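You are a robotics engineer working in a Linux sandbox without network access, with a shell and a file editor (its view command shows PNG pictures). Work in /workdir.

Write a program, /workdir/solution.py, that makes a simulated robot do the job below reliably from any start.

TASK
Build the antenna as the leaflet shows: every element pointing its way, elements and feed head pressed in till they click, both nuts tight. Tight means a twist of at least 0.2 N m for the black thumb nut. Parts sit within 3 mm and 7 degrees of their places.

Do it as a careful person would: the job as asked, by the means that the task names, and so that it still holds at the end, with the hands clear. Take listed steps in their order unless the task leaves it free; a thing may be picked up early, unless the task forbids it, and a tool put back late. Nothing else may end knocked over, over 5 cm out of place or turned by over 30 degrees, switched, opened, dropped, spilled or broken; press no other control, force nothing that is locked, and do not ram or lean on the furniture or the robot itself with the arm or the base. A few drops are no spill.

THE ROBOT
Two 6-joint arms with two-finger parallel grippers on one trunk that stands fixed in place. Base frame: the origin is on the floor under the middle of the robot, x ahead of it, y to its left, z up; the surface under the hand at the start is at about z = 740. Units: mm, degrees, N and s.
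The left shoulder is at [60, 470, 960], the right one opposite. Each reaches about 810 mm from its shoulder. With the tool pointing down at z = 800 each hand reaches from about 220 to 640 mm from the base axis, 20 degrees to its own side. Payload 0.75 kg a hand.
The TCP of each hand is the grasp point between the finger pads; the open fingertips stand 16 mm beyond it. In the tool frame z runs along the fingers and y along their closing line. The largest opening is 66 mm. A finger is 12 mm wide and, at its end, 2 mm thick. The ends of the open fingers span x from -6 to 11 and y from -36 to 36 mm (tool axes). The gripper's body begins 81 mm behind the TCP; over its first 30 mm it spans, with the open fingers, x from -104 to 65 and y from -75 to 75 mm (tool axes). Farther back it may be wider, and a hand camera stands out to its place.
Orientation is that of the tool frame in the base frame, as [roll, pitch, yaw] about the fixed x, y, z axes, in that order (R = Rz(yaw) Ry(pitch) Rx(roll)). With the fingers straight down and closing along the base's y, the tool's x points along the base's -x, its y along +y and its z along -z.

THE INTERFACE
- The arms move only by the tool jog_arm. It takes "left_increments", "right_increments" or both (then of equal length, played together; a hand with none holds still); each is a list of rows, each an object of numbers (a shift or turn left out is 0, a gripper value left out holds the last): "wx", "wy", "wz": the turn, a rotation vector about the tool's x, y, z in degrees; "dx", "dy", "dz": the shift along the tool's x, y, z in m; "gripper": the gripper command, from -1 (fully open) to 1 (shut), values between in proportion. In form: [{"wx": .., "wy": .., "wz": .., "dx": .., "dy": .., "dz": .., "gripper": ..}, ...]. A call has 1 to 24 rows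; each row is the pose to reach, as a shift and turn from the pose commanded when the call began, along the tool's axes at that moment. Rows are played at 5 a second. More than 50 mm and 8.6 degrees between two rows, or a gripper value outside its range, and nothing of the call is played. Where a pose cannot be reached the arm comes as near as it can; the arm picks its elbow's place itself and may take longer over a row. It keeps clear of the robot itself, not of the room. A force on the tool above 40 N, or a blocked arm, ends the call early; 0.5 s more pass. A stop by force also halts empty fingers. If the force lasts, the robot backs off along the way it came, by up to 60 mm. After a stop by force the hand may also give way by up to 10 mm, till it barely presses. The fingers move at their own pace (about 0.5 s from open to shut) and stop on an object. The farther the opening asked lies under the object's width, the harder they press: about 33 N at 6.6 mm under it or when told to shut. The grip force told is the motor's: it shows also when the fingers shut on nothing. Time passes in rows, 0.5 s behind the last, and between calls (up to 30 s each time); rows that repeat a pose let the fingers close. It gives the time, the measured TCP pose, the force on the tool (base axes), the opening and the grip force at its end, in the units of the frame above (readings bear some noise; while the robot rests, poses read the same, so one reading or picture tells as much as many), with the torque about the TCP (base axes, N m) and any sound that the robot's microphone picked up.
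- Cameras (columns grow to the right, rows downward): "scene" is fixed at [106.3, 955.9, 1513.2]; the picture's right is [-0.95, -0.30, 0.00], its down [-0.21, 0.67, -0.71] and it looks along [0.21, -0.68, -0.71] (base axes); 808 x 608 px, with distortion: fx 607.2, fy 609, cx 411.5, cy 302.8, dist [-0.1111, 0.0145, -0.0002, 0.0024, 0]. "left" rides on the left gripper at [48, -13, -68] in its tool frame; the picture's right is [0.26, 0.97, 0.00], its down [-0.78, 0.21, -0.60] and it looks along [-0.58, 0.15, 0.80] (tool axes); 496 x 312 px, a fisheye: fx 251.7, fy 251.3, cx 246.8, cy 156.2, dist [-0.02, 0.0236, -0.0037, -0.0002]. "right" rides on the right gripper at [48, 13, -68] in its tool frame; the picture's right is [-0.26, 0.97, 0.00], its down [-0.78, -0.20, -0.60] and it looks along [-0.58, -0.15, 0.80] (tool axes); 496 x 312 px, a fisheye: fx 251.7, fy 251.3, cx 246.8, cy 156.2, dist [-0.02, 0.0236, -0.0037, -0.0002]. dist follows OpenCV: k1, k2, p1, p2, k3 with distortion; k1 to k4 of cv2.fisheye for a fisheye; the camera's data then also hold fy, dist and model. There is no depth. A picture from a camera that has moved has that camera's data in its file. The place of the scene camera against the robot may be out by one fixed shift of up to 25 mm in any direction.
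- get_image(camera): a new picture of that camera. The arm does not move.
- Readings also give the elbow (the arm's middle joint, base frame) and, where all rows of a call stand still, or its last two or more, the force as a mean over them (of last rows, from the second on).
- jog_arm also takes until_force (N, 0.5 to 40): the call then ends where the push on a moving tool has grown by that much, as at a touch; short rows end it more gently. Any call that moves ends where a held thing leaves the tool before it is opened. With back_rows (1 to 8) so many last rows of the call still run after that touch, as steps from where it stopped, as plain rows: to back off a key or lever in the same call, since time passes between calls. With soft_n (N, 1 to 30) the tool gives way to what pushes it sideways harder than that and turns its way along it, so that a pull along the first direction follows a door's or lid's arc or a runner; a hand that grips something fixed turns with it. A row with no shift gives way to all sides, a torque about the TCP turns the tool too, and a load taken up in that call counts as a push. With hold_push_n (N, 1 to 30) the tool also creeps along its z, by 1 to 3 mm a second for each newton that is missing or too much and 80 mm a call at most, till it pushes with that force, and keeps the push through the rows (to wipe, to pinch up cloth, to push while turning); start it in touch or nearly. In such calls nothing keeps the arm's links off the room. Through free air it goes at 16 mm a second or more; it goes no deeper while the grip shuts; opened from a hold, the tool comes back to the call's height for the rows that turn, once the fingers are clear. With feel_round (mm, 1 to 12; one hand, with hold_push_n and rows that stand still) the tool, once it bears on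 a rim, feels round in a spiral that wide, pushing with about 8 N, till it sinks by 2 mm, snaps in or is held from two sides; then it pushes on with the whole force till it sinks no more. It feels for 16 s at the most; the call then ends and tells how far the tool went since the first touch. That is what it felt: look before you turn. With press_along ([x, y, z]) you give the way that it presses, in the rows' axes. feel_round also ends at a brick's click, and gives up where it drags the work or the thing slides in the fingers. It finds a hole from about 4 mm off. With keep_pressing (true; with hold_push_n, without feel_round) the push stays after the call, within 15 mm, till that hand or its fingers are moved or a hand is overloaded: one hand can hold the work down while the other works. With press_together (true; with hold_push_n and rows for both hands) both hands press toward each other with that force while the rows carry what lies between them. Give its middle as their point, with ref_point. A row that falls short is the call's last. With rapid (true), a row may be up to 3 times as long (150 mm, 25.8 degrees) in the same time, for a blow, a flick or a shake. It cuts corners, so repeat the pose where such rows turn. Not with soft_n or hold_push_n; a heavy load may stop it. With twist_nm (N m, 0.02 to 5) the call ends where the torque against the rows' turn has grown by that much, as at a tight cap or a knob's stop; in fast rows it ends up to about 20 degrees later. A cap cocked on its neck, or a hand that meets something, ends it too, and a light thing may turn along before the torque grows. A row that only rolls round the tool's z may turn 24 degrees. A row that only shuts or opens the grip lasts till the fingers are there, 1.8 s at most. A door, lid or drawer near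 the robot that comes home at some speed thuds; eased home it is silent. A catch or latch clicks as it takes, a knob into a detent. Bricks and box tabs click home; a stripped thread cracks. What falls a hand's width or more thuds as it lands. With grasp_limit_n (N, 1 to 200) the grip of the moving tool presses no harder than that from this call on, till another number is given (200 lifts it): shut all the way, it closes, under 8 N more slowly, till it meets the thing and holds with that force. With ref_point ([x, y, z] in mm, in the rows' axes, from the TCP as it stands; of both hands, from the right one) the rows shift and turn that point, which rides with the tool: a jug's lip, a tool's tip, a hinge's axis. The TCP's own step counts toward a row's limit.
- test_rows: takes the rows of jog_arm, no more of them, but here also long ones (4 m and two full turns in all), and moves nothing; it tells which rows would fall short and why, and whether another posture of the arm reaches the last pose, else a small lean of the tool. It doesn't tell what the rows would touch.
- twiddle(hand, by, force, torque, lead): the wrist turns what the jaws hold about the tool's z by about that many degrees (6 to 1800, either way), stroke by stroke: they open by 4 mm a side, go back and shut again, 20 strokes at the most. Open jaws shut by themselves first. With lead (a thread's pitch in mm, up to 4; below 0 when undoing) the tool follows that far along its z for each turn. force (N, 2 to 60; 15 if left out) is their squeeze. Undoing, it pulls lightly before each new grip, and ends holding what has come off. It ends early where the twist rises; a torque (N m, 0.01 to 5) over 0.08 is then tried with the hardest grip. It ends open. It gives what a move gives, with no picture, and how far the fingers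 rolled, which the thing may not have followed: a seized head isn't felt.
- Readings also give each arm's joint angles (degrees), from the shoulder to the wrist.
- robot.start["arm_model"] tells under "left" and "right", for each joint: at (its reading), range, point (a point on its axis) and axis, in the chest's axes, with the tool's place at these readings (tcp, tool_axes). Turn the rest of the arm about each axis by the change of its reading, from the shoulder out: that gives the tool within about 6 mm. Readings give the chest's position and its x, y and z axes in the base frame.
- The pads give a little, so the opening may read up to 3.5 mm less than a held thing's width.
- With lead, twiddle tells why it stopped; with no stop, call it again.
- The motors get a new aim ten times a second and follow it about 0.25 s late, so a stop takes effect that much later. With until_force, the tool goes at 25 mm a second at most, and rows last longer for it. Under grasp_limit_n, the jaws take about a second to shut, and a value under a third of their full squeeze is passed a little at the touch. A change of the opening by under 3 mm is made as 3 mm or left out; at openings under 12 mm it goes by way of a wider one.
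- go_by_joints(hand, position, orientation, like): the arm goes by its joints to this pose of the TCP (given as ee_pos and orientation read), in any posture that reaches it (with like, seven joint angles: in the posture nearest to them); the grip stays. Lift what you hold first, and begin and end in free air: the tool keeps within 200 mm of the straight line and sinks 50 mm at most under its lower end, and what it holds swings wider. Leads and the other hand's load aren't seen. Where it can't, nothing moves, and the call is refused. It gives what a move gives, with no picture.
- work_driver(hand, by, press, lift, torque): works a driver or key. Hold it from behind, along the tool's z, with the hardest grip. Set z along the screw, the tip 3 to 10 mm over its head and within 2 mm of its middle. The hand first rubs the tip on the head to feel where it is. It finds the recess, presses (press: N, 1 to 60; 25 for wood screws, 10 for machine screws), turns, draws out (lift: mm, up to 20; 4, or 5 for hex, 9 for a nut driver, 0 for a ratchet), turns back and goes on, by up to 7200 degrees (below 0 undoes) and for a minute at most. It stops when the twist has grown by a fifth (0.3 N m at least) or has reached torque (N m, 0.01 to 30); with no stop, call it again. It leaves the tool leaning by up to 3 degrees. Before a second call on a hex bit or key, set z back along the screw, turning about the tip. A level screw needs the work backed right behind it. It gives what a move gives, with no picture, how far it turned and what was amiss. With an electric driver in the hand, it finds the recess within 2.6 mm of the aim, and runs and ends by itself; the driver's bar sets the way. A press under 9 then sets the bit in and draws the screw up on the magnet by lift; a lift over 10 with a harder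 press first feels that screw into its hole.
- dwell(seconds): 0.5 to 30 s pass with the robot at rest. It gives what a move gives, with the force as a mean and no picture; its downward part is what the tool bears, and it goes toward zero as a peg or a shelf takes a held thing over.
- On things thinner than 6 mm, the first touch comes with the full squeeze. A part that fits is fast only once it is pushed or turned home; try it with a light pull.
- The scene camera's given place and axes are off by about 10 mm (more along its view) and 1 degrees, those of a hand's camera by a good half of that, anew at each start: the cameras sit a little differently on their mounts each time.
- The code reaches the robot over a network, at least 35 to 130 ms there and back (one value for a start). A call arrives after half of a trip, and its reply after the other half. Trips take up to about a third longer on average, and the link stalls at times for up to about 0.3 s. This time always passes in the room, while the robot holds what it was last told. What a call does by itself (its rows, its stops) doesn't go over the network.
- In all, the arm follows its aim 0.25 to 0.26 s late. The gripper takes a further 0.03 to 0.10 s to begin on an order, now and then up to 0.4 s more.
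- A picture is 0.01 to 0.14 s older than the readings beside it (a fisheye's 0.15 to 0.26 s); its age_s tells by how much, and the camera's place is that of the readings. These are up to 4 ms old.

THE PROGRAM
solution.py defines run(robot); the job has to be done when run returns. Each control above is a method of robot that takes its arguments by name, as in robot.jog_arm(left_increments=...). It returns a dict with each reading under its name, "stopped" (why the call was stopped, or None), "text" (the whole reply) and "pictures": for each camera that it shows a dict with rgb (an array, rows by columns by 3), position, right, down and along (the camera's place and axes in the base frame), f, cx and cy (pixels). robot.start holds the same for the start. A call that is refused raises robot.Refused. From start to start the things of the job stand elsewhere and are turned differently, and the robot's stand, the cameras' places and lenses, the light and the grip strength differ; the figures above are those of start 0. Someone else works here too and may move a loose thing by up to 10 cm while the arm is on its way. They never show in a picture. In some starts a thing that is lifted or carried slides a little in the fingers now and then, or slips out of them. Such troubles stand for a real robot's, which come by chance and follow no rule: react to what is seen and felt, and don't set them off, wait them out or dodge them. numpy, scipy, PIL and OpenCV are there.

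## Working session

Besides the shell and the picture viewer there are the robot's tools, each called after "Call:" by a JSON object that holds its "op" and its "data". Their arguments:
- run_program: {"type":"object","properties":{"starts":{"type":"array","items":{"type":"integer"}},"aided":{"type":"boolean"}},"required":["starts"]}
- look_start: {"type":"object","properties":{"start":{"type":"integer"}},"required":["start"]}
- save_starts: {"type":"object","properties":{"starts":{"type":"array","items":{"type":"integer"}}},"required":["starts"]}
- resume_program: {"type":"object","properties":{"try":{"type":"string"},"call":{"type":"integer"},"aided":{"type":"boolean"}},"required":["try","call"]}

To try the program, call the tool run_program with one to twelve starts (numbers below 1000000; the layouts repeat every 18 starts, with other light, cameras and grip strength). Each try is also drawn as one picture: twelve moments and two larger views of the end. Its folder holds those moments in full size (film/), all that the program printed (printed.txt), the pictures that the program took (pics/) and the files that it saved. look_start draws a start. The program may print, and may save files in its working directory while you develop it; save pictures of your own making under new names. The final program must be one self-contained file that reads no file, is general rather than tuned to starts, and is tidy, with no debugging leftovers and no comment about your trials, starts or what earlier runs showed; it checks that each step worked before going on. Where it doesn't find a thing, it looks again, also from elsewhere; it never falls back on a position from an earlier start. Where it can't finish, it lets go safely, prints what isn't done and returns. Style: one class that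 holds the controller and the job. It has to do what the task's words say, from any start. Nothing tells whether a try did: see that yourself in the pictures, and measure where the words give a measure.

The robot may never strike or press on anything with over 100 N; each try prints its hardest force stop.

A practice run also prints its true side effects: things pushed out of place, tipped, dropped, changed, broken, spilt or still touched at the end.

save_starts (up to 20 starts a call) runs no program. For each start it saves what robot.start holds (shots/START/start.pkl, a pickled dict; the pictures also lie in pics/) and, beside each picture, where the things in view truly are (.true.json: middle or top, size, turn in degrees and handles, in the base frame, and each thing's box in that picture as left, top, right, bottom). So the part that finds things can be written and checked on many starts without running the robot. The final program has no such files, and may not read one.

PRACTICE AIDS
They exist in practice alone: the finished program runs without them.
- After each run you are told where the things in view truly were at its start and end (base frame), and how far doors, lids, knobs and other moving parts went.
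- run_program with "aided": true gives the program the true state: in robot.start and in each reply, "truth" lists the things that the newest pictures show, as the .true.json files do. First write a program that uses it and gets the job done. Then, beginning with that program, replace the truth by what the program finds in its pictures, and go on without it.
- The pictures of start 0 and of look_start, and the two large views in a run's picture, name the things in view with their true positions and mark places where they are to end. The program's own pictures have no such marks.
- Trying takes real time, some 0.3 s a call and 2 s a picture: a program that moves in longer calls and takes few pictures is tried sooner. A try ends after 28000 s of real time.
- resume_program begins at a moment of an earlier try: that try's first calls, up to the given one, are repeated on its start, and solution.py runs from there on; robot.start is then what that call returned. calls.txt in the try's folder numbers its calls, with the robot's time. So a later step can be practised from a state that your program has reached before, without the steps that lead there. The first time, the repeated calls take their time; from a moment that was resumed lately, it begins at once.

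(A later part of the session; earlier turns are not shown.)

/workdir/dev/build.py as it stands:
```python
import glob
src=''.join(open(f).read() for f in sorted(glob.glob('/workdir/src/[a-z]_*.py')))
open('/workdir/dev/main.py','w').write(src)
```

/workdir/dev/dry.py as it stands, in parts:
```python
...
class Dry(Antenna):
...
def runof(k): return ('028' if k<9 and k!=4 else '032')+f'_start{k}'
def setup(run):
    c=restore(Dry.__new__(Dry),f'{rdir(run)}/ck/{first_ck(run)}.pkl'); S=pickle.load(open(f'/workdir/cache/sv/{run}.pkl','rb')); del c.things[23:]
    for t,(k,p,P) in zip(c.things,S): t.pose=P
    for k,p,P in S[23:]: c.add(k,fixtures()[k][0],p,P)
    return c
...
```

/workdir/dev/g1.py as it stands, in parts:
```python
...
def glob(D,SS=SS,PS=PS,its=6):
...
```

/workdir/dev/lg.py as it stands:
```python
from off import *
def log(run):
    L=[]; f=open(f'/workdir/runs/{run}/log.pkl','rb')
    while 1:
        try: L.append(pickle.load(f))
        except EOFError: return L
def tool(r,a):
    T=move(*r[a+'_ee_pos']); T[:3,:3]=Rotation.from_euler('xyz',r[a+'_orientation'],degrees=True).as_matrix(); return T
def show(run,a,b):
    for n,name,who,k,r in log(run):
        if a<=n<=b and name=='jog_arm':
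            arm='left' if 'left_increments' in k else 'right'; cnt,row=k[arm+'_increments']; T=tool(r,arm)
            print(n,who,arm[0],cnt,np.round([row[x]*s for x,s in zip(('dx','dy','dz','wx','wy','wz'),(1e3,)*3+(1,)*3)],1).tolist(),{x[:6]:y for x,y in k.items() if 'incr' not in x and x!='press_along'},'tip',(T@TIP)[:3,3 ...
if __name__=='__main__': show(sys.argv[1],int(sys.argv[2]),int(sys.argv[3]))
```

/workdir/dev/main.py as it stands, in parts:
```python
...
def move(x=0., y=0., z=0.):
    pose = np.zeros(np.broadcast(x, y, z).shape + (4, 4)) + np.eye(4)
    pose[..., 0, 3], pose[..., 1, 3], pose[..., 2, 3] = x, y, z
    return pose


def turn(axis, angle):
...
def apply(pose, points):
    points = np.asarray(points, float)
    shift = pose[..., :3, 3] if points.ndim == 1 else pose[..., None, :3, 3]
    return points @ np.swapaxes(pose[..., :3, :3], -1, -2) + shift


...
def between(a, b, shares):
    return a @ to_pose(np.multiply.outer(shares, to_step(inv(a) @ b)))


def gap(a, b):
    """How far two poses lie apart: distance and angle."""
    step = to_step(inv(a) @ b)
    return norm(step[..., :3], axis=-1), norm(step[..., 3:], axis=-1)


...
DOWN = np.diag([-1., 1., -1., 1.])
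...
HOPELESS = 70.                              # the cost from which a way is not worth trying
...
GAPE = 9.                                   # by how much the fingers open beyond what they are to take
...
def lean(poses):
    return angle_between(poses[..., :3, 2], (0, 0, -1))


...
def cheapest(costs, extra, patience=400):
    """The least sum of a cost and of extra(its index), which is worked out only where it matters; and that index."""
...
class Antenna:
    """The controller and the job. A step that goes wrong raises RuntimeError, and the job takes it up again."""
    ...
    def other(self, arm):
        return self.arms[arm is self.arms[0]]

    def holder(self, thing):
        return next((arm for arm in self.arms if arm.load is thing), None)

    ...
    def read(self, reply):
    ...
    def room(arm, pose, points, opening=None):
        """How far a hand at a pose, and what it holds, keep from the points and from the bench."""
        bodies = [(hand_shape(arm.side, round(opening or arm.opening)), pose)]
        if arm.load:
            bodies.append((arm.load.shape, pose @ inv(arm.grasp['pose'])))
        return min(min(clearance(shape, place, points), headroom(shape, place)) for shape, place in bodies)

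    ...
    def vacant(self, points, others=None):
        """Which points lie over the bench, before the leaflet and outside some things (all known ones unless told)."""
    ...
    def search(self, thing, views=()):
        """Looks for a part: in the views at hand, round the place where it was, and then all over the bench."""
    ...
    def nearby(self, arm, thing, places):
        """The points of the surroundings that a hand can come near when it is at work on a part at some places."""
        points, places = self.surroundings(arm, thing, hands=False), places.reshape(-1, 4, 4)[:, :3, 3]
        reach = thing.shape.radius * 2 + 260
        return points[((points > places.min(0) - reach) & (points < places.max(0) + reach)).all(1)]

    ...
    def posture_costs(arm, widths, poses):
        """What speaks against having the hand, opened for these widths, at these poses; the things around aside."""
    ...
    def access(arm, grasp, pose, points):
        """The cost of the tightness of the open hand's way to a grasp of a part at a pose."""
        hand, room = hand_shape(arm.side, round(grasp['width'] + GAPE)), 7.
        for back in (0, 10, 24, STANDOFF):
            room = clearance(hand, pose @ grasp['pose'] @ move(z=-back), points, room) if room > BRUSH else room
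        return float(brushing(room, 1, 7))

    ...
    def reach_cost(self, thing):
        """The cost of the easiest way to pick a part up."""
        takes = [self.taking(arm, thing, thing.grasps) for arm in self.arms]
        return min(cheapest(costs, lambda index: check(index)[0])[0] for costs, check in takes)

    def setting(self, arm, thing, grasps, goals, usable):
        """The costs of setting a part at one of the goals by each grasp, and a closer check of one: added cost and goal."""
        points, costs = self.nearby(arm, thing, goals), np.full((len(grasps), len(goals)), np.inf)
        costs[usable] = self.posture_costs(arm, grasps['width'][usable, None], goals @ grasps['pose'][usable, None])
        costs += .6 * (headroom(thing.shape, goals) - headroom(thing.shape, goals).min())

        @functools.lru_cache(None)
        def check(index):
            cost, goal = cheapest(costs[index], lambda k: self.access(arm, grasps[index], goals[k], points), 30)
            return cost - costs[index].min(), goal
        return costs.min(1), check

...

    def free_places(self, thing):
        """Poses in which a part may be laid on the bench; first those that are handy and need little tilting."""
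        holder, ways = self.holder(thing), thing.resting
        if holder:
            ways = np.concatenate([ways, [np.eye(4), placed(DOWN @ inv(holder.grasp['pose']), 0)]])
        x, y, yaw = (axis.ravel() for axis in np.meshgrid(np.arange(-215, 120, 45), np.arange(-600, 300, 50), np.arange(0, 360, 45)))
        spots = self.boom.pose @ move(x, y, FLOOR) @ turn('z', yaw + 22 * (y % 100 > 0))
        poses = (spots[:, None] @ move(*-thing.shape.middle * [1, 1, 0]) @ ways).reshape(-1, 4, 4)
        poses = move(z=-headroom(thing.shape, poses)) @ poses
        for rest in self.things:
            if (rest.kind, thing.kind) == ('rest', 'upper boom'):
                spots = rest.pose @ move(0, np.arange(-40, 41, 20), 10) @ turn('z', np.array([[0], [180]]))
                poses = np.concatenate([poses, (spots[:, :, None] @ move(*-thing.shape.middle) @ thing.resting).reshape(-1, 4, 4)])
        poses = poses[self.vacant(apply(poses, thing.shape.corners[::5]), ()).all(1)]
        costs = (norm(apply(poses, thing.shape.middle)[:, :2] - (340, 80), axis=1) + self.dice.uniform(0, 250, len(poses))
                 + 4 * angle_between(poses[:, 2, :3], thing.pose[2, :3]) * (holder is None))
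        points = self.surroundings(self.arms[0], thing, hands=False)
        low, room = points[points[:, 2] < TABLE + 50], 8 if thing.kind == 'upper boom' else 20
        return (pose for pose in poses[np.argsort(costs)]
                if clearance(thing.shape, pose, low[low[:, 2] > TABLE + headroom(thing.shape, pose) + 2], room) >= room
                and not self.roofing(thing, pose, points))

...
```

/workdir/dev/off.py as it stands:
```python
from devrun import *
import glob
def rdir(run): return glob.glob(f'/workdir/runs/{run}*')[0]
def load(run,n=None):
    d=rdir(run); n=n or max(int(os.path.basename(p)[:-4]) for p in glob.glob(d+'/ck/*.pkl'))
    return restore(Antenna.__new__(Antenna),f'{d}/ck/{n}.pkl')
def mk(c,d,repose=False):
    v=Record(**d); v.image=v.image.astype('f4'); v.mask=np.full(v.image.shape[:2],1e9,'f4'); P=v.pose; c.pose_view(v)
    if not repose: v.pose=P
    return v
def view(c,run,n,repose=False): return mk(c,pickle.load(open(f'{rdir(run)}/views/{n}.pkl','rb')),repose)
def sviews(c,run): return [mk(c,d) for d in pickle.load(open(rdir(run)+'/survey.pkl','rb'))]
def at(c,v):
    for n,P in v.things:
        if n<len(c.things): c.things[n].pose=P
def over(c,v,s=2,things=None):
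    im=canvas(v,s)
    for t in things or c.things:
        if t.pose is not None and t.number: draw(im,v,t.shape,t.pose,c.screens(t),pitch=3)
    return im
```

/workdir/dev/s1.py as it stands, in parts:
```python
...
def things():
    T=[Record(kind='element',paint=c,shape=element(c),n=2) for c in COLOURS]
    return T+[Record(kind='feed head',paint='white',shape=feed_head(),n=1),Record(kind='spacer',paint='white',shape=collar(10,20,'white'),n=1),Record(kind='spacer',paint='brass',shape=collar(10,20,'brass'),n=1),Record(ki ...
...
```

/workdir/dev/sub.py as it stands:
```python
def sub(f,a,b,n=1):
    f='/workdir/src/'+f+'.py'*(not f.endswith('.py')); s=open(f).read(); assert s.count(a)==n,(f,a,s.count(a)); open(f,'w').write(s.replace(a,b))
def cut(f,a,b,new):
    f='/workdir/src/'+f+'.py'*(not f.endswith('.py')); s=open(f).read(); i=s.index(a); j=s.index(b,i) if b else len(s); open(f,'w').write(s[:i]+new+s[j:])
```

```bash
cd /workdir/runs; grep -B6 -A3 "passed its limit at 40 N.*measured one" 036_start57/notes.txt | cut -c1-220; echo; grep -B5 -A3 "^!! the right arm was stopped" 036_start61/notes.txt | cut -c1-220; grep -B3 -A2 "40 N" 036_start58/notes.txt | cut -c1-220
```

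```text
   site [-0.1, -0.3, 0.1, 0.0, 0.0, 0.0] sc 0.60/56
  v158 load own [0.1, 0.1, -0.3, -0.2, 0.1, -0.0] sc 0.87/70 
   site [0.0, 0.3, -0.0, 0.0, 0.0, -0.1] sc 0.66/51
   #1431 jog_arm hold_p=12 feel_r=3 the right went: [-1.3, -6.1, -7.6] | stopped in row 5 (right hand): sank
   feel [0.4, 0.4, 18.2, -0.1, -0.3, 89.9] -> [-0.2, -4.0, 5.8, 1.9, -2.7, 90.0] False 20.8
   #1432 jog_arm stopped in row 8 (right hand): the force on the tool passed its limit at 40 N (the readings are from after the stop)
!! the right arm was stopped: stopped in row 8 (right hand): the force on the tool passed its limit at 40 N (the readings are from after the stop); the commanded pose is now the measured one
   #1433 jog_arm stopped in row 8 (right hand): the force on the tool passed its limit at 40 N (the readings are from after the stop)
!! the right arm was stopped: stopped in row 8 (right hand): the force on the tool passed its limit at 40 N (the readings are from after the stop); the commanded pose is now the measured one
 #1433 route white feed head19 2.6 r w22 p[2.3, -0.2, -1.2] z[0.73, 0.01, -0.69] y[0.0, -1.0, -0.0] 
  v159 load own [1.0, -0.5, -0.4, 0.3, 1.2, 0.2] sc 0.48/71 
   site [0.1, -0.1, -0.0, 0.0, 0.0, 0.0] sc 0.60/59

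   stroke right 23 0.0
   settle False 5 [0.8 0.7 0. ] [0.2, -0.2, 0.4]
     trace [  47.   51.   45.   -0.   84. -155.] [4.7, 4.3, 12.0] [0.4, -0.1, 2.7] [-0.0, -0.6, 2.9] [0.7, 0.2, 2.3] [1.3, 1.1, 0.0] [0.8, 0.7, 0.0]
     tracej [-0.01, -0.29, -1.7, -0.06, 0.64, 0.26] [0.0, -0.21, -0.12, -0.06, 0.46, 0.01] [-0.02, -0.21, -0.17, 0.0, 0.69, -0.02] [-0.01, 0.06, -0.56, -0.03, 0.73, -0.01] [0.01, 0.08, -0.15, -0.03, -0.03, 0.01] [0.0, 0.
   #831 jog_arm stopped in row 19 (right hand): the arm was blocked (hand on something outside)
!! the right arm was stopped: stopped in row 19 (right hand): the arm was blocked (hand on something outside); the commanded pose is now the measured one
   stroke right 23 0.0
   #859 jog_arm twist_=0.15 stopped in row 7 (right hand): the torque grew by the amount asked
   wring True idle 0.07 [0.25, 0.2, 0.05, 0.14, 0.13, 0.02, 0.04, 0.06, 0.2, 0.24, 0.24, 0.31] 23.9
   settle True 11 [ 0.7  0.4 -1.3] [0.4, 0.4, -0.0]
     trace [ -47.   47.   48.   -8.   76. -136.] [-0.1, 0.2, 11.5] [1.3, -1.7, 6.0] [-0.1, 0.7, -1.2] [-0.2, 0.9, -1.2] [-0.2, 0.9, -1.3] [-1.1, -0.8, -0.7] [-0.9, -0.7, -0.8] [0.8, -1.8, -1.5] [1.1, 0.9, 2.5] [1.2, 0.4,
     tracej [-0.07, -1.71, 0.87, -0.01, -0.3, -0.14] [-0.09, -1.02, 0.66, -0.03, -0.92, -0.08] [-0.07, -0.33, 0.6, 0.09, -0.37, -0.15] [-0.1, -0.16, 0.24, 0.19, 0.02, -0.22] [-0.1, -0.16, 0.26, 0.19, 0.0, -0.22] [-0.15, 
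   #1296 jog_arm until_=38 heard: snap | stopped in row 4 (left hand): the force on the tool passed its limit at 40 N (the readings are from after the stop)
   press thumb calls 4 [1.  0.1 1.5] SNAP [-2,5,12][8,-6,24][10,-9,35][-1,2,0]
  v152 inspect [-0.6, -0.7, 0.0, 0.0, 0.0, -0.1] sc 0.76/53
```

```bash
cd /workdir/runs; for s in 55 56 59 61 62 64; do echo "=== $s"; grep -B9 "did not go" 036_start$s/notes.txt | grep -v "trace\|site\|confirm" | cut -c1-170; done
```

```text
=== 55
 #556 route brass spacer14 0.1 l w20 p[-0.5, 0.5, -3.6] z[-0.0, 0.0, -1.0] y[0.7, 0.7, 0.0] 
  v80 load own [0.4, 0.0, 0.1, 0.1, 0.2, 0.0] sc 0.93/35 
  v81 load own [0.1, 0.0, -0.1, -0.1, -0.1, 0.0] sc 0.95/36 
   #567 jog_arm hold_p=9 feel_r=3 the left went: [0.0, 0.0, -3.4]
   feel [0.4, -0.1, 61.9, 0.2, -0.1, 0.0] -> [1.1, -0.4, -4.1, -0.3, -0.2, -1.4] False 18.2
   lift [  1.   1. 102.]
  v83 examine [-2.3, 2.2, 5.5, -2.0, -1.3, 0.0] firm True merits [1, 9, -5, 3, -1, -11] best 0.76/44 9
!! the brass spacer did not go on
=== 56
  #196 grip left 16.9 moved [0.1, -1.1, -0.3, 0.2, 0.2, -0.0]
 #200 route red element2 2.5 l w18 p[-0.9, 0.0, -0.2] z[-0.5, 0.0, -0.87] y[0.0, 1.0, 0.0] 
  v41 load own [0.3, 0.1, 0.4, -0.0, 0.0, -0.0] sc 0.84/34 
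  v42 load own [0.0, 0.1, 0.3, -0.0, 0.0, 0.0] sc 0.84/35 
   #211 jog_arm hold_p=12 feel_r=3 the left went: [-0.3, -0.3, -0.3]
   feel [-0.1, 0.3, 15.6, -0.1, 0.0, -0.5] -> [0.4, -0.3, 0.5, 0.3, -0.5, -2.9] False 16.7
  v44 examine [-1.9, -0.0, 0.9, -0.7, 1.2, 0.6] firm True merits [60, 49, 45, 45, 62] best 0.71/236 6
!! the red element did not go into its hole
=== 59
   settle False 15 [ 0.9 -0.1 -0.7] [-0.2, -0.1, -0.0]
  v183 load own [0.0, -0.0, -0.0, -0.3, -0.1, -0.3] sc 0.64/72 ex
   #1446 jog_arm hold_p=12 feel_r=3 the right went: [1.1, 1.7, -0.5]
   feel [0.4, -0.1, 17.5, -0.1, 0.2, 0.0] -> [4.4, 4.1, 14.4, 3.6, -2.6, -0.8] False 21.0
  v185 examine [-0.0, 1.4, 0.7, 1.4, 1.6, 0.5] firm True merits [12, -1, 11, 3, 10, 6] best 0.67/73 44
!! the white feed head did not go into its hole
 #1456 route white feed head19 3.2 r w22 p[0.6, -2.7, -7.1] z[0.1, 0.15, -0.98] y[1.0, -0.0, 0.1] 
  v186 load own [-0.2, -1.4, -0.3, -2.0, -0.2, -0.4] sc 0.58/76 exex
  v187 load own [-0.0, -0.0, -0.2, -0.7, -0.1, -0.3] sc 0.60/75 exex
   #1469 jog_arm hold_p=12 feel_r=3 the right went: [2.5, 1.7, -0.8]
   feel [0.2, -0.1, 19.0, 0.3, -0.1, 0.1] -> [4.2, 2.5, 13.9, 1.8, -0.9, 1.7] False 21.0
  v189 examine [-0.0, 1.1, 0.3, -5.6, 1.0, -0.2] firm False merits [8, -4, 6, 0, 5, 5] best 0.57/77 44
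!! the white feed head did not go into its hole
=== 61
  #1184 grip left 17.0 moved [-0.1, 0.0, 0.4, -0.1, -0.0, 0.1]
 #1188 route purple element13 2.6 l w18 p[0.2, 0.0, 0.4] z[0.5, 0.0, -0.87] y[0.0, 1.0, 0.0] 
  v133 load own [0.1, 0.1, -0.0, -0.3, -0.0, 0.4] sc 0.64/59 
  v134 load own [0.1, 0.1, -0.0, -0.1, -0.0, 0.2] sc 0.65/59 
   #1203 jog_arm hold_p=12 feel_r=3 the left went: [-5.5, 3.5, -6.7] | stopped in row 5 (left hand): sank
   feel [0.2, -0.5, 17.0, 0.1, 0.0, -0.0] -> [-4.0, -0.1, 6.8, -0.6, -2.1, -0.4] False 16.9
  v136 examine [-0.3, -0.0, 1.1, 0.6, -7.1, 0.6] firm True merits [1, -11, -2, -25, 39, 28] best 0.71/152 30
!! the purple element did not go into its hole
=== 62
 #292 route orange element4 0.7 l w18 p[-0.1, 0.0, -3.1] z[-0.0, 0.0, -1.0] y[0.0, 1.0, 0.0] 
  v51 load own [-0.3, -0.0, -0.3, 0.1, -0.0, 0.1] sc 0.55/56 
  v52 load own [0.0, 0.1, -0.1, 0.1, 0.1, 0.1] sc 0.62/56 
   #315 jog_arm hold_p=12 feel_r=3 the left went: [-4.4, 1.1, -5.7] | stopped in row 5 (left hand): sank
   feel [0.1, 0.2, 16.7, -0.4, -0.1, 0.2] -> [2.7, 0.3, 8.2, -0.1, 0.9, 0.4] False 16.7
   press held calls 2 [0.4 0.1 4. ] no [7,-4,16][6,-3,23]
  v54 examine [-2.0, 0.0, -0.1, -1.7, 8.2, -0.7] firm True merits [-33, -36, -36, -39, 39, 32] best 0.63/217 30
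!! the orange element did not go into its hole
--
 #1178 route yellow element7 0.0 l w18 p[0.5, 0.0, -0.6] z[0.0, 0.0, -1.0] y[0.0, 1.0, 0.0] 
  v129 load own [-0.6, -0.0, 0.1, 0.0, 0.1, -0.4] sc 0.60/53 
  v130 load own [-0.1, 0.1, 0.0, 0.1, 0.3, -0.3] sc 0.69/51 
   #1191 jog_arm hold_p=12 feel_r=3 the left went: [-4.3, 1.0, -5.4] | stopped in row 5 (left hand): sank
   feel [-0.3, 0.1, 16.3, 0.1, -0.3, 0.0] -> [2.1, 0.2, 7.8, 0.4, 0.7, 0.3] False 16.9
   press held calls 2 [-0.3 -0.2  0.5] no [6,-4,17][9,-6,26]
  v132 examine [-1.2, -0.0, 1.0, 0.2, 7.2, 0.3] firm True merits [-9, -14, -10, -15, 39, 30] best 0.65/198 30
!! the yellow element did not go into its hole
=== 64
 #1024 route red element3 1.6 l w18 p[0.0, 0.0, -4.0] z[-0.0, -0.0, -1.0] y[0.0, -1.0, 0.0] 
  v120 load own [-0.3, -0.1, 0.1, 0.0, -0.0, -0.0] sc 0.70/24 
  v121 load own [0.1, -0.1, 0.1, -0.0, -0.0, -0.0] sc 0.72/24 
   #1038 jog_arm hold_p=12 feel_r=3 the left went: [0.3, 0.1, -0.1]
   feel [0.5, 0.3, 15.2, 0.0, 0.0, -0.1] -> [-0.4, -0.3, 1.7, 0.0, 0.1, 0.6] False 16.7
   press held calls 2 [ 0.4 -0.2  4.9] no [3,0,14][0,2,20]
  v123 examine [2.2, 0.0, -0.1, 1.9, -0.8, -0.5] firm True merits [44, 30, 32, 28, 43] best 0.76/142 6
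!! the red element did not go into its hole
--
  #1200 grip left 16.9 moved [0.4, 0.4, 0.0, 0.0, -0.0, 0.1]
 #1204 route yellow element7 1.6 l w18 p[-2.0, -0.0, -4.0] z[0.0, 0.0, -1.0] y[0.0, -1.0, 0.0] 
  v138 load own [-0.4, -0.1, 0.1, 0.1, -0.0, -0.1] sc 0.70/30 
  v139 load own [-0.1, -0.1, -0.1, 0.1, 0.0, -0.1] sc 0.64/30 
   #1215 jog_arm hold_p=12 feel_r=3 the left went: [3.0, 0.6, -6.3] | stopped in row 5 (left hand): sank
   feel [0.4, 0.1, 17.6, 0.0, -0.1, 0.1] -> [-5.1, -0.1, 7.1, 0.1, 1.0, 0.0] False 16.7
  v141 examine [2.3, 0.0, 0.8, 0.7, -14.5, -0.1] firm True merits [-31, -24, -26, -22, 39, 33] best 0.71/162 30
!! the yellow element did not go into its hole
```

```bash
cd /workdir/dev; export OMP_NUM_THREADS=1 OPENBLAS_NUM_THREADS=1; cat > sl.py <<'E'
from lg import *
import re
for d in sorted(glob.glob('/workdir/runs/03[0-9]_*')+glob.glob('/workdir/runs/04*')):
    run=d.split('/')[-1]
    if not os.path.exists(d+'/log.pkl') or 'slipped out' not in open(d+'/notes.txt').read(): continue
    L={x[0]:x for x in log(run)}; N=open(d+'/notes.txt').read().split('\n')
    for i,l in enumerate(N):
        m=re.search(r'#(\d+) jog_arm.*row (\d+) \((\w+) hand\): the held thing left',l)
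        if m and any('slipped' in x for x in N[i:i+3]):
            x=L[int(m[1])]; T=tool(x[4],m[3])@TIP; g=next((re.search(r'route (.*?) [\d.]+ . (w\d+ p\[.*?\])',y) for y in N[i::-1] if ' route ' in y),None)
            f=next((re.search(r'\[(.*?)\]',y)[1].split(',')[:3] for y in N[i:i+8] if re.search(r'search .* \[',y)),None)
            print(run,m[1],m[2],g and (g[1],g[2]),'tip',T[:3,3].round().tolist(),'z',T[:3,2].round(2).tolist(),'found',f and (np.array(f,float)-T[:3,3]).round().tolist(),'thud' in ''.join(N[i:i+5]))
E
python3 sl.py
```

```text
035_start43 382 4 ('green element8', 'w18 p[-0.2, 0.1, -1.9]') tip [458.0, 73.0, 857.0] z [0.05, 0.02, -1.0] found None False
035_start43 763 7 ('brass spacer14', 'w20 p[-0.4, -0.2, -3.5]') tip [332.0, 385.0, 862.0] z [-0.24, -0.02, -0.97] found None False
035_start45 1065 5 ('green element9', 'w8 p[31.0, 5.0, -0.0]') tip [553.0, 566.0, 777.0] z [0.01, 0.0, -1.0] found [42.0, 3.0, -29.0] False
035_start47 467 3 ('blue element11', 'w18 p[0.8, 0.1, 0.4]') tip [446.0, 31.0, 857.0] z [0.51, 0.01, -0.86] found None False
035_start48 947 23 ('red element3', 'w18 p[-0.3, -0.0, 0.5]') tip [433.0, 381.0, 900.0] z [-0.37, 0.22, -0.9] found [22.0, 41.0, -39.0] False
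035_start51 382 4 ('green element8', 'w18 p[-0.3, -0.1, -3.4]') tip [455.0, 77.0, 858.0] z [0.03, 0.05, -1.0] found None False
035_start51 668 3 ('green element9', 'w18 p[0.2, -0.2, -3.3]') tip [452.0, 77.0, 897.0] z [0.03, 0.05, -1.0] found None False
035_start53 217 4 ('orange element5', 'w8 p[20.6, 1.2, 0.7]') tip [658.0, 157.0, 769.0] z [0.53, -0.16, -0.83] found None False
036_start56 1139 10 ('purple element12', 'w8 p[31.3, 0.5, 0.3]') tip [570.0, -92.0, 823.0] z [0.18, 0.5, -0.85] found [-73.0, -16.0, -73.0] False
036_start57 259 6 ('orange element4', 'w8 p[42.6, 8.5, -0.0]') tip [342.0, 158.0, 801.0] z [-0.18, -0.37, -0.91] found [34.0, 77.0, -50.0] False
036_start64 387 7 ('green element9', 'w8 p[43.0, 3.7, -0.0]') tip [371.0, 10.0, 769.0] z [-0.01, 0.14, -0.99] found [14.0, -37.0, -20.0] False
036_start64 405 7 ('green element9', 'w8 p[55.1, 2.2, -0.0]') tip [378.0, 5.0, 846.0] z [0.01, 0.26, -0.97] found [-61.0, -56.0, -97.0] False
036_start64 1305 8 ('blue element10', 'w8 p[20.8, 4.1, -0.0]') tip [336.0, -4.0, 876.0] z [-0.03, -0.91, -0.4] found None True
```

```bash
cd /workdir/dev; export OMP_NUM_THREADS=1 OPENBLAS_NUM_THREADS=1; cat > ed.py <<'E'
from sub import *
sub('j_route','''    def setting(self, arm''','''    def pushing(self, arm, thing, spots):
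        """The cost of leading the shut fingertips from one spot to another, and the hand's poses at both."""
        course, slope, spin = (axis.ravel() for axis in np.meshgrid(range(0, 360, 10), range(0, 55, 5), range(0, 360, 15)))
        turns = turn('z', course) @ turn('y', slope) @ turn('z', spin) @ DOWN
        points, shut, poses, total = self.nearby(arm, thing, thing.pose), {'width': -GAPE, 'pose': np.eye(4)}, [], 0
        for spot in spots:
            options = move(*spot) @ turns
            costs = self.posture_costs(arm, shut['width'], options)
            if poses:
                costs += (gap(options, poses[0])[1] / 15) ** 2
            cost, index = cheapest(costs, lambda k: sum(self.access(arm, shut, pose, points) for pose in
                                                        [options[k], *between(options[k], (poses or options[k:])[0], np.array([.3, .6]))]) / 3, 3000)
            if index is None:
                return np.inf, None
            total, poses = total + cost, poses + [options[index]]
        return total, poses

    def setting(self, arm''')
sub('k_skill','''    def free_places(self, thing):''','''    def shove(self, thing):
        """Swings an element that is hard to get at about one of its ends, by pushing on the other. Tells whether it did."""
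        if thing.kind != 'element' or self.holder(thing):
            return False
        pose, end, options = thing.pose, thing.shape.corners[:, 0].max(), []
        for (pivot, point), swing in itertools.product(((0, end - 10), (0, end / 2), (end, 20)), (-65, -40, 40, 65)):
            about = move(*apply(pose, (pivot, 0, 0)))
            swung = about @ turn('z', swing) @ inv(about)
            spot, behind = apply(pose, (point, 0, 0)) - (0, 0, 3), np.cross(pose[:3, 0], (0, 0, np.sign(swing * (point - pivot))))
            thing.pose = swung @ pose
            cost = self.reach_cost(thing) if self.vacant(apply(thing.pose, thing.shape.corners), ()).all() else np.inf
            for arm in self.arms * int(cost < HOPELESS):
                effort, poses = self.pushing(arm, thing, (spot + 12 * behind, apply(swung, spot + 8 * behind)))
                options += [(cost + effort / 3, arm, poses)] * bool(poses)
            thing.pose = pose
        return options

    def free_places(self, thing):''')
E
python3 ed.py; python3 build.py; cat > ex10.py <<'E'
from dry import *
c=setup(runof(8)); t=c.things[10]
pu=Antenna.pushing
def p2(s,arm,t,spots):
    t0=time.time(); r=pu(s,arm,t,spots); print(arm.name,np.round(spots).tolist(),'reach %.0f'%s.reach_cost(t),'effort %.0f'%r[0],r[1] and [(lean(p).round(),round(s.room(arm,p,s.nearby(arm,t,t.pose),.1),1)) for p in r[1]],'%.0fs'%(time.time()-t0)); return r
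Dry.pushing=p2
c.shove(t)
E
time python3 ex10.py; sed -n '/^def between/,/^def /p;/^def gap/,/^def /p' main.py
```

```text
left [[556.0, 53.0, 743.0], [597.0, -3.0, 743.0]] reach 31 effort inf None 2s
right [[556.0, 53.0, 743.0], [597.0, -3.0, 743.0]] reach 31 effort inf None 0s
left [[576.0, 41.0, 743.0], [533.0, 55.0, 743.0]] reach 44 effort inf None 6s
right [[576.0, 41.0, 743.0], [533.0, 55.0, 743.0]] reach 44 effort inf None 1s
left [[576.0, 41.0, 743.0], [508.0, 48.0, 743.0]] reach 37 effort inf None 7s
right [[576.0, 41.0, 743.0], [508.0, 48.0, 743.0]] reach 37 effort inf None 2s
left [[543.0, 31.0, 749.0], [572.0, -1.0, 749.0]] reach 31 effort inf None 3s
right [[543.0, 31.0, 749.0], [572.0, -1.0, 749.0]] reach 31 effort inf None 1s
left [[564.0, 19.0, 749.0], [538.0, 30.0, 749.0]] reach 44 effort 47 [(np.float64(30.0), np.float64(1.5)), (np.float64(45.0), np.float64(-2.1))] 4s
right [[564.0, 19.0, 749.0], [538.0, 30.0, 749.0]] reach 44 effort inf None 2s
left [[564.0, 19.0, 749.0], [522.0, 27.0, 749.0]] reach 37 effort inf None 6s
right [[564.0, 19.0, 749.0], [522.0, 27.0, 749.0]] reach 37 effort inf None 2s
left [[556.0, 5.0, 752.0], [520.0, 52.0, 752.0]] reach 20 effort inf None 2s
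right [[556.0, 5.0, 752.0], [520.0, 52.0, 752.0]] reach 20 effort inf None 2s
left [[556.0, 5.0, 752.0], [526.0, 30.0, 752.0]] reach 51 effort inf None 2s
right [[556.0, 5.0, 752.0], [526.0, 30.0, 752.0]] reach 51 effort inf None 3s
def between(a, b, shares):
    return a @ to_pose(np.multiply.outer(shares, to_step(inv(a) @ b)))


def gap(a, b):
def gap(a, b):
    """How far two poses lie apart: distance and angle."""
    step = to_step(inv(a) @ b)
    return norm(step[..., :3], axis=-1), norm(step[..., 3:], axis=-1)


def unit(vectors):
real	0m59.018s
user	0m58.802s
sys	0m0.204s
```

```bash
cd /workdir; cat solution.py; ls src; wc -l src/*.py; cat dev/build.py; cat dev/t4.py
```

```text
import sys; sys.path.insert(0,'/workdir/dev')
from t4 import run
a_geo.py
b_shape.py
c_models.py
d_see.py
e_kin.py
f_find.py
g_plan.py
h_ctl.py
i_look.py
j_route.py
k_skill.py
l_job.py
    88 src/a_geo.py
    90 src/b_shape.py
   131 src/c_models.py
   145 src/d_see.py
    95 src/e_kin.py
   238 src/f_find.py
   190 src/g_plan.py
   205 src/h_ctl.py
   369 src/i_look.py
   143 src/j_route.py
   370 src/k_skill.py
   161 src/l_job.py
  2225 total
import glob
src=''.join(open(f).read() for f in sorted(glob.glob('/workdir/src/[a-z]_*.py')))
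open('/workdir/dev/main.py','w').write(src)
from devrun import *
STOP=int(open('/workdir/dev/stop.txt').read())
def run(robot):
    c,resumed=begin(robot)
    try:
        if STOP==0: c.survey(); return
        c.steps=c.steps[:STOP]
        c.build()
    except Exception: say(traceback.format_exc())
```

```bash
cd /workdir/src; cat j_route.py l_job.py
```

```text
    # ------------------------------------------------------------ choosing how to hold a part

    def nearby(self, arm, thing, places):
        """The points of the surroundings that a hand can come near when it is at work on a part at some places."""
        points, places = self.surroundings(arm, thing, hands=False), places.reshape(-1, 4, 4)[:, :3, 3]
        reach = thing.shape.radius * 2 + 260
        return points[((points > places.min(0) - reach) & (points < places.max(0) + reach)).all(1)]

    @staticmethod
    def posture_costs(arm, widths, poses):
        """What speaks against having the hand, opened for these widths, at these poses; the things around aside."""
        costs = lean(poses) / 20
        for width in np.unique(widths):
            some, opening = np.broadcast_to(widths == width, costs.shape), round(width + GAPE)
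            costs[some] += brushing(headroom(hand_shape(arm.side, opening), poses[some]), .5, 3)
            for back, up, weight in ((0, 0, 1), (STANDOFF, 0, .3), (0, STANDOFF, .3)):
                some = some & np.isfinite(costs)
                costs[some] += weight * strain(arm.side, move(z=up) @ poses[some] @ move(z=-back), opening)
        return costs

    @staticmethod
    def misfit(arm, thing, grasp):
        """The cost of a part's being in the way of the hand that is to take it by a grasp."""
        return crowding(clearance(hand_shape(arm.side, round(grasp['width'] + 5)), grasp['pose'], thing.shape.cloud, 2), -.3, 1)

    @staticmethod
    def access(arm, grasp, pose, points):
        """The cost of the tightness of the open hand's way to a grasp of a part at a pose."""
        hand, room = hand_shape(arm.side, round(grasp['width'] + GAPE)), 7.
        for back in (0, 10, 24, STANDOFF):
            room = clearance(hand, pose @ grasp['pose'] @ move(z=-back), points, room) if room > BRUSH else room
        return float(brushing(room, 1, 7))

    @staticmethod
    def roofing(thing, pose, points):
        """The cost of a part's lying under something, so that it cannot be raised straight up."""
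        above = points[points[:, 2] > apply(pose, thing.shape.corners)[:, 2].max() + 5]
        return 3. * any(clearance(thing.shape, move(z=height) @ pose, above, 4) < 4 for height in range(15, 125, 18))

    def taking(self, arm, thing, grasps):
        """The costs of picking a part up by each grasp, and a closer check of one: added cost and the open hand's stance."""
        points, ways = self.nearby(arm, thing, thing.pose), stances(thing, grasps)
        costs = ways['cost'] + self.posture_costs(arm, ways['width'], thing.pose @ ways['pose'])
        costs += self.roofing(thing, thing.pose, points)

        @functools.lru_cache(None)
        def check(index):
            cost, way = cheapest(costs[index], lambda k: self.misfit(arm, thing, ways[index, k])
                                 + self.access(arm, ways[index, k], thing.pose, points))
            return cost - costs[index].min(), ways[index, way]
        return costs.min(1), check

    def reach_cost(self, thing):
        """The cost of the easiest way to pick a part up."""
        takes = [self.taking(arm, thing, thing.grasps) for arm in self.arms]
        return min(cheapest(costs, lambda index: check(index)[0])[0] for costs, check in takes)

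    def pushing(self, arm, thing, spots):
        """The cost of leading the shut fingertips from one spot to another, and the hand's poses at both."""
        course, slope, spin = (axis.ravel() for axis in np.meshgrid(range(0, 360, 10), range(0, 55, 5), range(0, 360, 15)))
        turns = turn('z', course) @ turn('y', slope) @ turn('z', spin) @ DOWN
        points, shut, poses, total = self.nearby(arm, thing, thing.pose), {'width': -GAPE, 'pose': np.eye(4)}, [], 0
        for spot in spots:
            options = move(*spot) @ turns
            costs = self.posture_costs(arm, shut['width'], options)
            if poses:
                costs += (gap(options, poses[0])[1] / 15) ** 2
            cost, index = cheapest(costs, lambda k: sum(self.access(arm, shut, pose, points) for pose in
                                                        [options[k], *between(options[k], (poses or options[k:])[0], np.array([.3, .6]))]) / 3, 3000)
            if index is None:
                return np.inf, None
            total, poses = total + cost, poses + [options[index]]
        return total, poses

    def setting(self, arm, thing, grasps, goals, usable):
        """The costs of setting a part at one of the goals by each grasp, and a closer check of one: added cost and goal."""
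        points, costs = self.nearby(arm, thing, goals), np.full((len(grasps), len(goals)), np.inf)
        costs[usable] = self.posture_costs(arm, grasps['width'][usable, None], goals @ grasps['pose'][usable, None])
        costs += .6 * (headroom(thing.shape, goals) - headroom(thing.shape, goals).min())

        @functools.lru_cache(None)
        def check(index):
            cost, goal = cheapest(costs[index], lambda k: self.access(arm, grasps[index], goals[k], points), 30)
            return cost - costs[index].min(), goal
        return costs.min(1), check

    def meeting(self, giver, thing, held, wanted, points):
        """The cost of passing a part from one grasp to another, and the part's best pose for that."""
        holds = [(giver, held), (self.other(giver), wanted)]
        hands = [hand_shape(arm.side, round(grasp['width'] + GAPE)) for arm, grasp in holds]
        giving = apply(held['pose'], hands[0].cloud)
        room = min(clearance(hands[1], wanted['pose'] @ move(z=-back), giving, 10) for back in (0, 20))
        cost = crowding(room, 3, 10) + self.misfit(holds[1][0], thing, wanted)
        if cost == np.inf:
            return cost, None
        poses, costs = meeting_poses(*[grasp['pose'] for _, grasp in holds[::giver.side]])
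        for arm, grasp in holds:
            costs += strain(arm.side, poses @ grasp['pose']) + strain(arm.side, poses @ grasp['pose'] @ move(z=-STANDOFF)) / 2

        def trouble(index):
            bodies = [(thing.shape, poses[index])] + [(hand, poses[index] @ grasp['pose']) for hand, (_, grasp) in zip(hands, holds)]
            return crowding(min(min(clearance(*body, points, 22), headroom(*body)) for body in bodies), 18, 22)
        extra, index = cheapest(costs, trouble, 40)
        return cost + extra, None if index is None else poses[index]

    def route(self, thing, goals, mounting=True):
        """The cheapest way of a part to one of the goals: its cost, its holds (arm, grasp) in turn,
        the open hand's stance for the first of them, and that goal."""
        holder, best = self.holder(thing), Record(cost=HOPELESS, holds=None)
        grasps = np.append(thing.grasps, holder.grasp) if holder else thing.grasps
        last = np.arange(len(grasps)) == len(grasps) - 1
        takes = {arm.name: (np.where(last & (arm is holder), 0, np.inf), lambda index: (0., None)) if holder
                 else self.taking(arm, thing, grasps) for arm in self.arms}
        usable = np.isfinite(np.minimum(takes['left'][0], takes['right'][0])) | (grasps['passing'] & bool(holder))
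        usable = grasps['firm'] if mounting else usable
        sets = {arm.name: self.setting(arm, thing, grasps, goals, usable) for arm in self.arms}
        points = self.surroundings(self.arms[0], thing, hands=False)
        points = points[points[:, 2] > TABLE + 30]
        for hops, first in itertools.product(range(4 if mounting else 2 if holder else 1), self.arms):
            arms = ([first, self.other(first)] * 2)[:hops + 1]
            costs = [takes[first.name][0]] + [np.where(last & bool(holder), np.inf, grasps['cost'] + 7)] * hops
            costs[-1] = costs[-1] + sets[arms[-1].name][0]
            costs[1:-1] = [np.where(grasps['passing'], cost, np.inf) for cost in costs[1:-1]]
            layers = [np.argsort(cost)[:min(500, np.isfinite(cost).sum())] for cost in costs]
            if not min(map(len, layers)):
                continue
            edges = [passing_costs(grasps['pose'][a], grasps['pose'][b]) for a, b in zip(layers, layers[1:])]

            def check_node(layer, node):
                index = layers[layer][node]
                return ((takes[first.name][1](index)[0] if layer == 0 else 0)
                        + (sets[arms[-1].name][1](index)[0] if layer == hops else 0))

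            def check_edge(layer, a, b):
                return self.meeting(arms[layer], thing, grasps[layers[layer][a]], grasps[layers[layer + 1][b]], points)[0]

            cost, chain = cheapest_chain([cost[layer] for cost, layer in zip(costs, layers)], edges, check_node, check_edge, best.cost)
            if chain:
                best = Record(cost=cost, holds=[(arm, grasps[layer[node]].copy()) for arm, layer, node in zip(arms, layers, chain)],
                              stance=takes[first.name][1](layers[0][chain[0]])[1],
                              goal=goals[sets[arms[-1].name][1](layers[-1][chain[-1]])[1]])
        return best

    # ------------------------------------------------------------ the job

    def leaflet_steps(self):
        """What goes where, in the leaflet's order. The rods point to either side in turn, the upper ones against the lower."""
        def add(kind, paint, base, place, skill):
            part = next(thing for thing in self.things if (thing.kind, thing.paint) == (kind, paint)
                        and all(step.part is not thing for step in steps))
            steps.append(Record(number=len(steps), kind=kind, paint=paint, base=base, place=place, skill=skill, part=part,
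                                thing=None, begun=False, done=False, proud=THREAD * (kind == 'nut')))
            return part

        def add_elements(base, first):
            for index, (colour, place) in enumerate(zip(COLOURS, SOCKETS)):
                add('element', colour, base, move(0, -place, 8) @ turn('z', first + 180 * index), 'plug_in')

        steps = []
        add_elements(self.boom, 0)
        add('spacer', 'brass', self.boom, move(0, 0, 10), 'slip_on')
        add('spacer', 'white', self.boom, move(0, -FAR_STUD, 10), 'slip_on')
        upper = add('upper boom', 'many', self.boom, move(0, 0, 40), 'slip_on')
        for stud in (0, FAR_STUD):
            add('nut', 'black', upper, move(0, -stud, NUT_HEIGHT / 2), 'slip_on')
        add_elements(upper, 180)
        add('feed head', 'white', upper, move(0, -FEED_SOCKET, 11), 'plug_in')
        return steps

    def foresee(self, step, whole=True):
        """What it will cost to mount a step's part, or just to pick it up, once the steps before are done."""
        thing, poses = step.part, [thing.pose for thing in self.things]
        if thing.pose is None:
            return HOPELESS
        for earlier in self.steps[:step.number]:
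            earlier.part.pose = earlier.base.pose @ earlier.place
        cost = self.route(thing, step.base.pose @ step.place @ thing.same).cost if whole else self.reach_cost(thing)
        for other, pose in zip(self.things, poses):
            other.pose = pose
        return cost

    def allot(self):
        """Of two like parts, gives the earlier step the one that would be harder to get at later on."""
        for early, late in itertools.combinations(self.steps, 2):
            if (early.kind, early.paint) == (late.kind, late.paint):
                costs = []
                for _ in range(2):
                    costs.append(sum(min(self.foresee(step), 45) for step in (early, late)))
                    early.part, late.part = late.part, early.part
                if costs[1] < costs[0]:
                    early.part, late.part = late.part, early.part

    def make_way(self, step):
        """Lays a step's part elsewhere if the growing antenna would bar the way to it."""
        thing = step.part
        if thing.pose is None:
            self.search(thing)
        if self.holder(thing) or self.foresee(step, False) > self.reach_cost(thing) + 2.5:
            self.relocate(thing, lambda: self.foresee(step), HOPELESS if self.holder(thing) else self.foresee(step) - 2)

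    def choose(self, step):
        """The part for a step: the one in hand or at the place, else a known one, for choice the one allotted to the step.
        Both of two like parts are sought first, as a lost one may be at the place."""
        things = [thing for thing in self.things if thing.loose and (thing.kind, thing.paint) == (step.kind, step.paint)]
        for thing in things:
            if thing.pose is None and not any(map(self.holder, things)):
                self.manage(self.search, thing)
        things = [thing for thing in things if thing.pose is not None]
        if not things:
            raise RuntimeError(f'there is no {step.paint} {step.kind} at hand')
        return min(things, key=lambda thing: (not self.holder(thing), self.offset(self.target(step), thing)[0] > 12,
                                              thing is not step.part))

    @staticmethod
    def target(step):
        """Where a step's part is to be when the hand lets go of it."""
        return move(z=step.proud) @ step.base.pose @ step.place

    def mount(self, step):
        """Sets a step's part in its place, unless an earlier try has left it there, and looks whether it is there."""
        thing, goal, step.begun, views = self.choose(step), step.base.pose @ step.place, True, []
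        far, turned = gap(self.target(step) @ thing.same, thing.pose)
        there = ((far < 3.5) & (turned < 14)).any() and (self.snapped or step.skill == 'slip_on')
        if self.holder(thing) or not there:
            arm, twisted = self.fetch(thing, goal @ thing.same)
            getattr(self, step.skill)(arm, step, inv(goal) @ twisted)
            views.append(self.look(arm))
        self.inspect(thing, self.target(step), views)
        thing.loose, step.thing = False, thing

    def carry_out(self, step):
        if step.thing is None or step.thing.loose:
            self.mount(step)
        if step.kind == 'nut':
            self.tighten(step)
        step.done = True

    def inspect(self, thing, goal, views):
        """Checks by sight that a part sits at its place; from more sides if the views at hand leave doubt."""
        for yaw in (0, 70, -70):
            if yaw or not views:
                views = views + self.look_at(self.arms, apply(goal, thing.shape.middle), 200, turn('z', yaw) @ DOWN, thing)
            result = fit(views, thing.shape, goal, [1, 1, 1, 1, 1, 1], self.screens(thing), (4, 2, 1.5))
            if result.count > 12 and result.score > (.45 if yaw else .55):
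                thing.pose = result.pose if thing.kind == 'upper boom' else goal
                return
        self.lose(thing)
        raise RuntimeError(f'the {thing.paint} {thing.kind} is not at its place')

    def recover(self):
        """Draws both hands clear after a mishap, and sees to it that the next try goes another way."""
        if self.tried:
            self.shun(*self.tried, 3)
        self.tried = None
        for arm in self.arms:
            self.manage(self.check_load, arm)
            if arm.load and self.snapped:
                self.manage(self.release, arm)
        for arm in sorted(self.arms, key=lambda arm: arm.load is not None):
            if not arm.parked and self.room(arm, arm.pose, self.surroundings(arm)) < 10:
                if arm.load:
                    self.manage(self.lift_out, arm)
                else:
                    self.manage(self.line, arm, arm.pose @ move(z=-STANDOFF), min(OPEN, arm.opening + 4))

    @staticmethod
    def manage(action, *arguments):
        """Tells whether an action went well; if not, prints why."""
        try:
            action(*arguments)
            return True
        except (RuntimeError, ValueError) as trouble:
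            print(trouble)
            return False

    def attempt(self, action, *arguments, tries=12):
        for _ in range(tries):
            if self.manage(action, *arguments):
                return True
            self.recover()
        return False

    def stand_down(self):
        """Lays down what a hand still holds, and takes both hands away."""
        self.attempt(self.empty_hands, tries=3)
        for arm in self.arms:
            self.attempt(self.park, arm, tries=3)

    def build(self):
        if self.attempt(self.survey, tries=2):
            self.allot()
            for step in self.steps:
                self.attempt(self.make_way, step, tries=3)
            for step in self.steps:
                if not self.attempt(self.carry_out, step):
                    break
        self.stand_down()
        undone = [f'{step.paint} {step.kind}' for step in self.steps if not step.done]
        print('Not done: ' + ', '.join(undone) if undone else 'The antenna is built.')


def run(robot):
    Antenna(robot).build()
```

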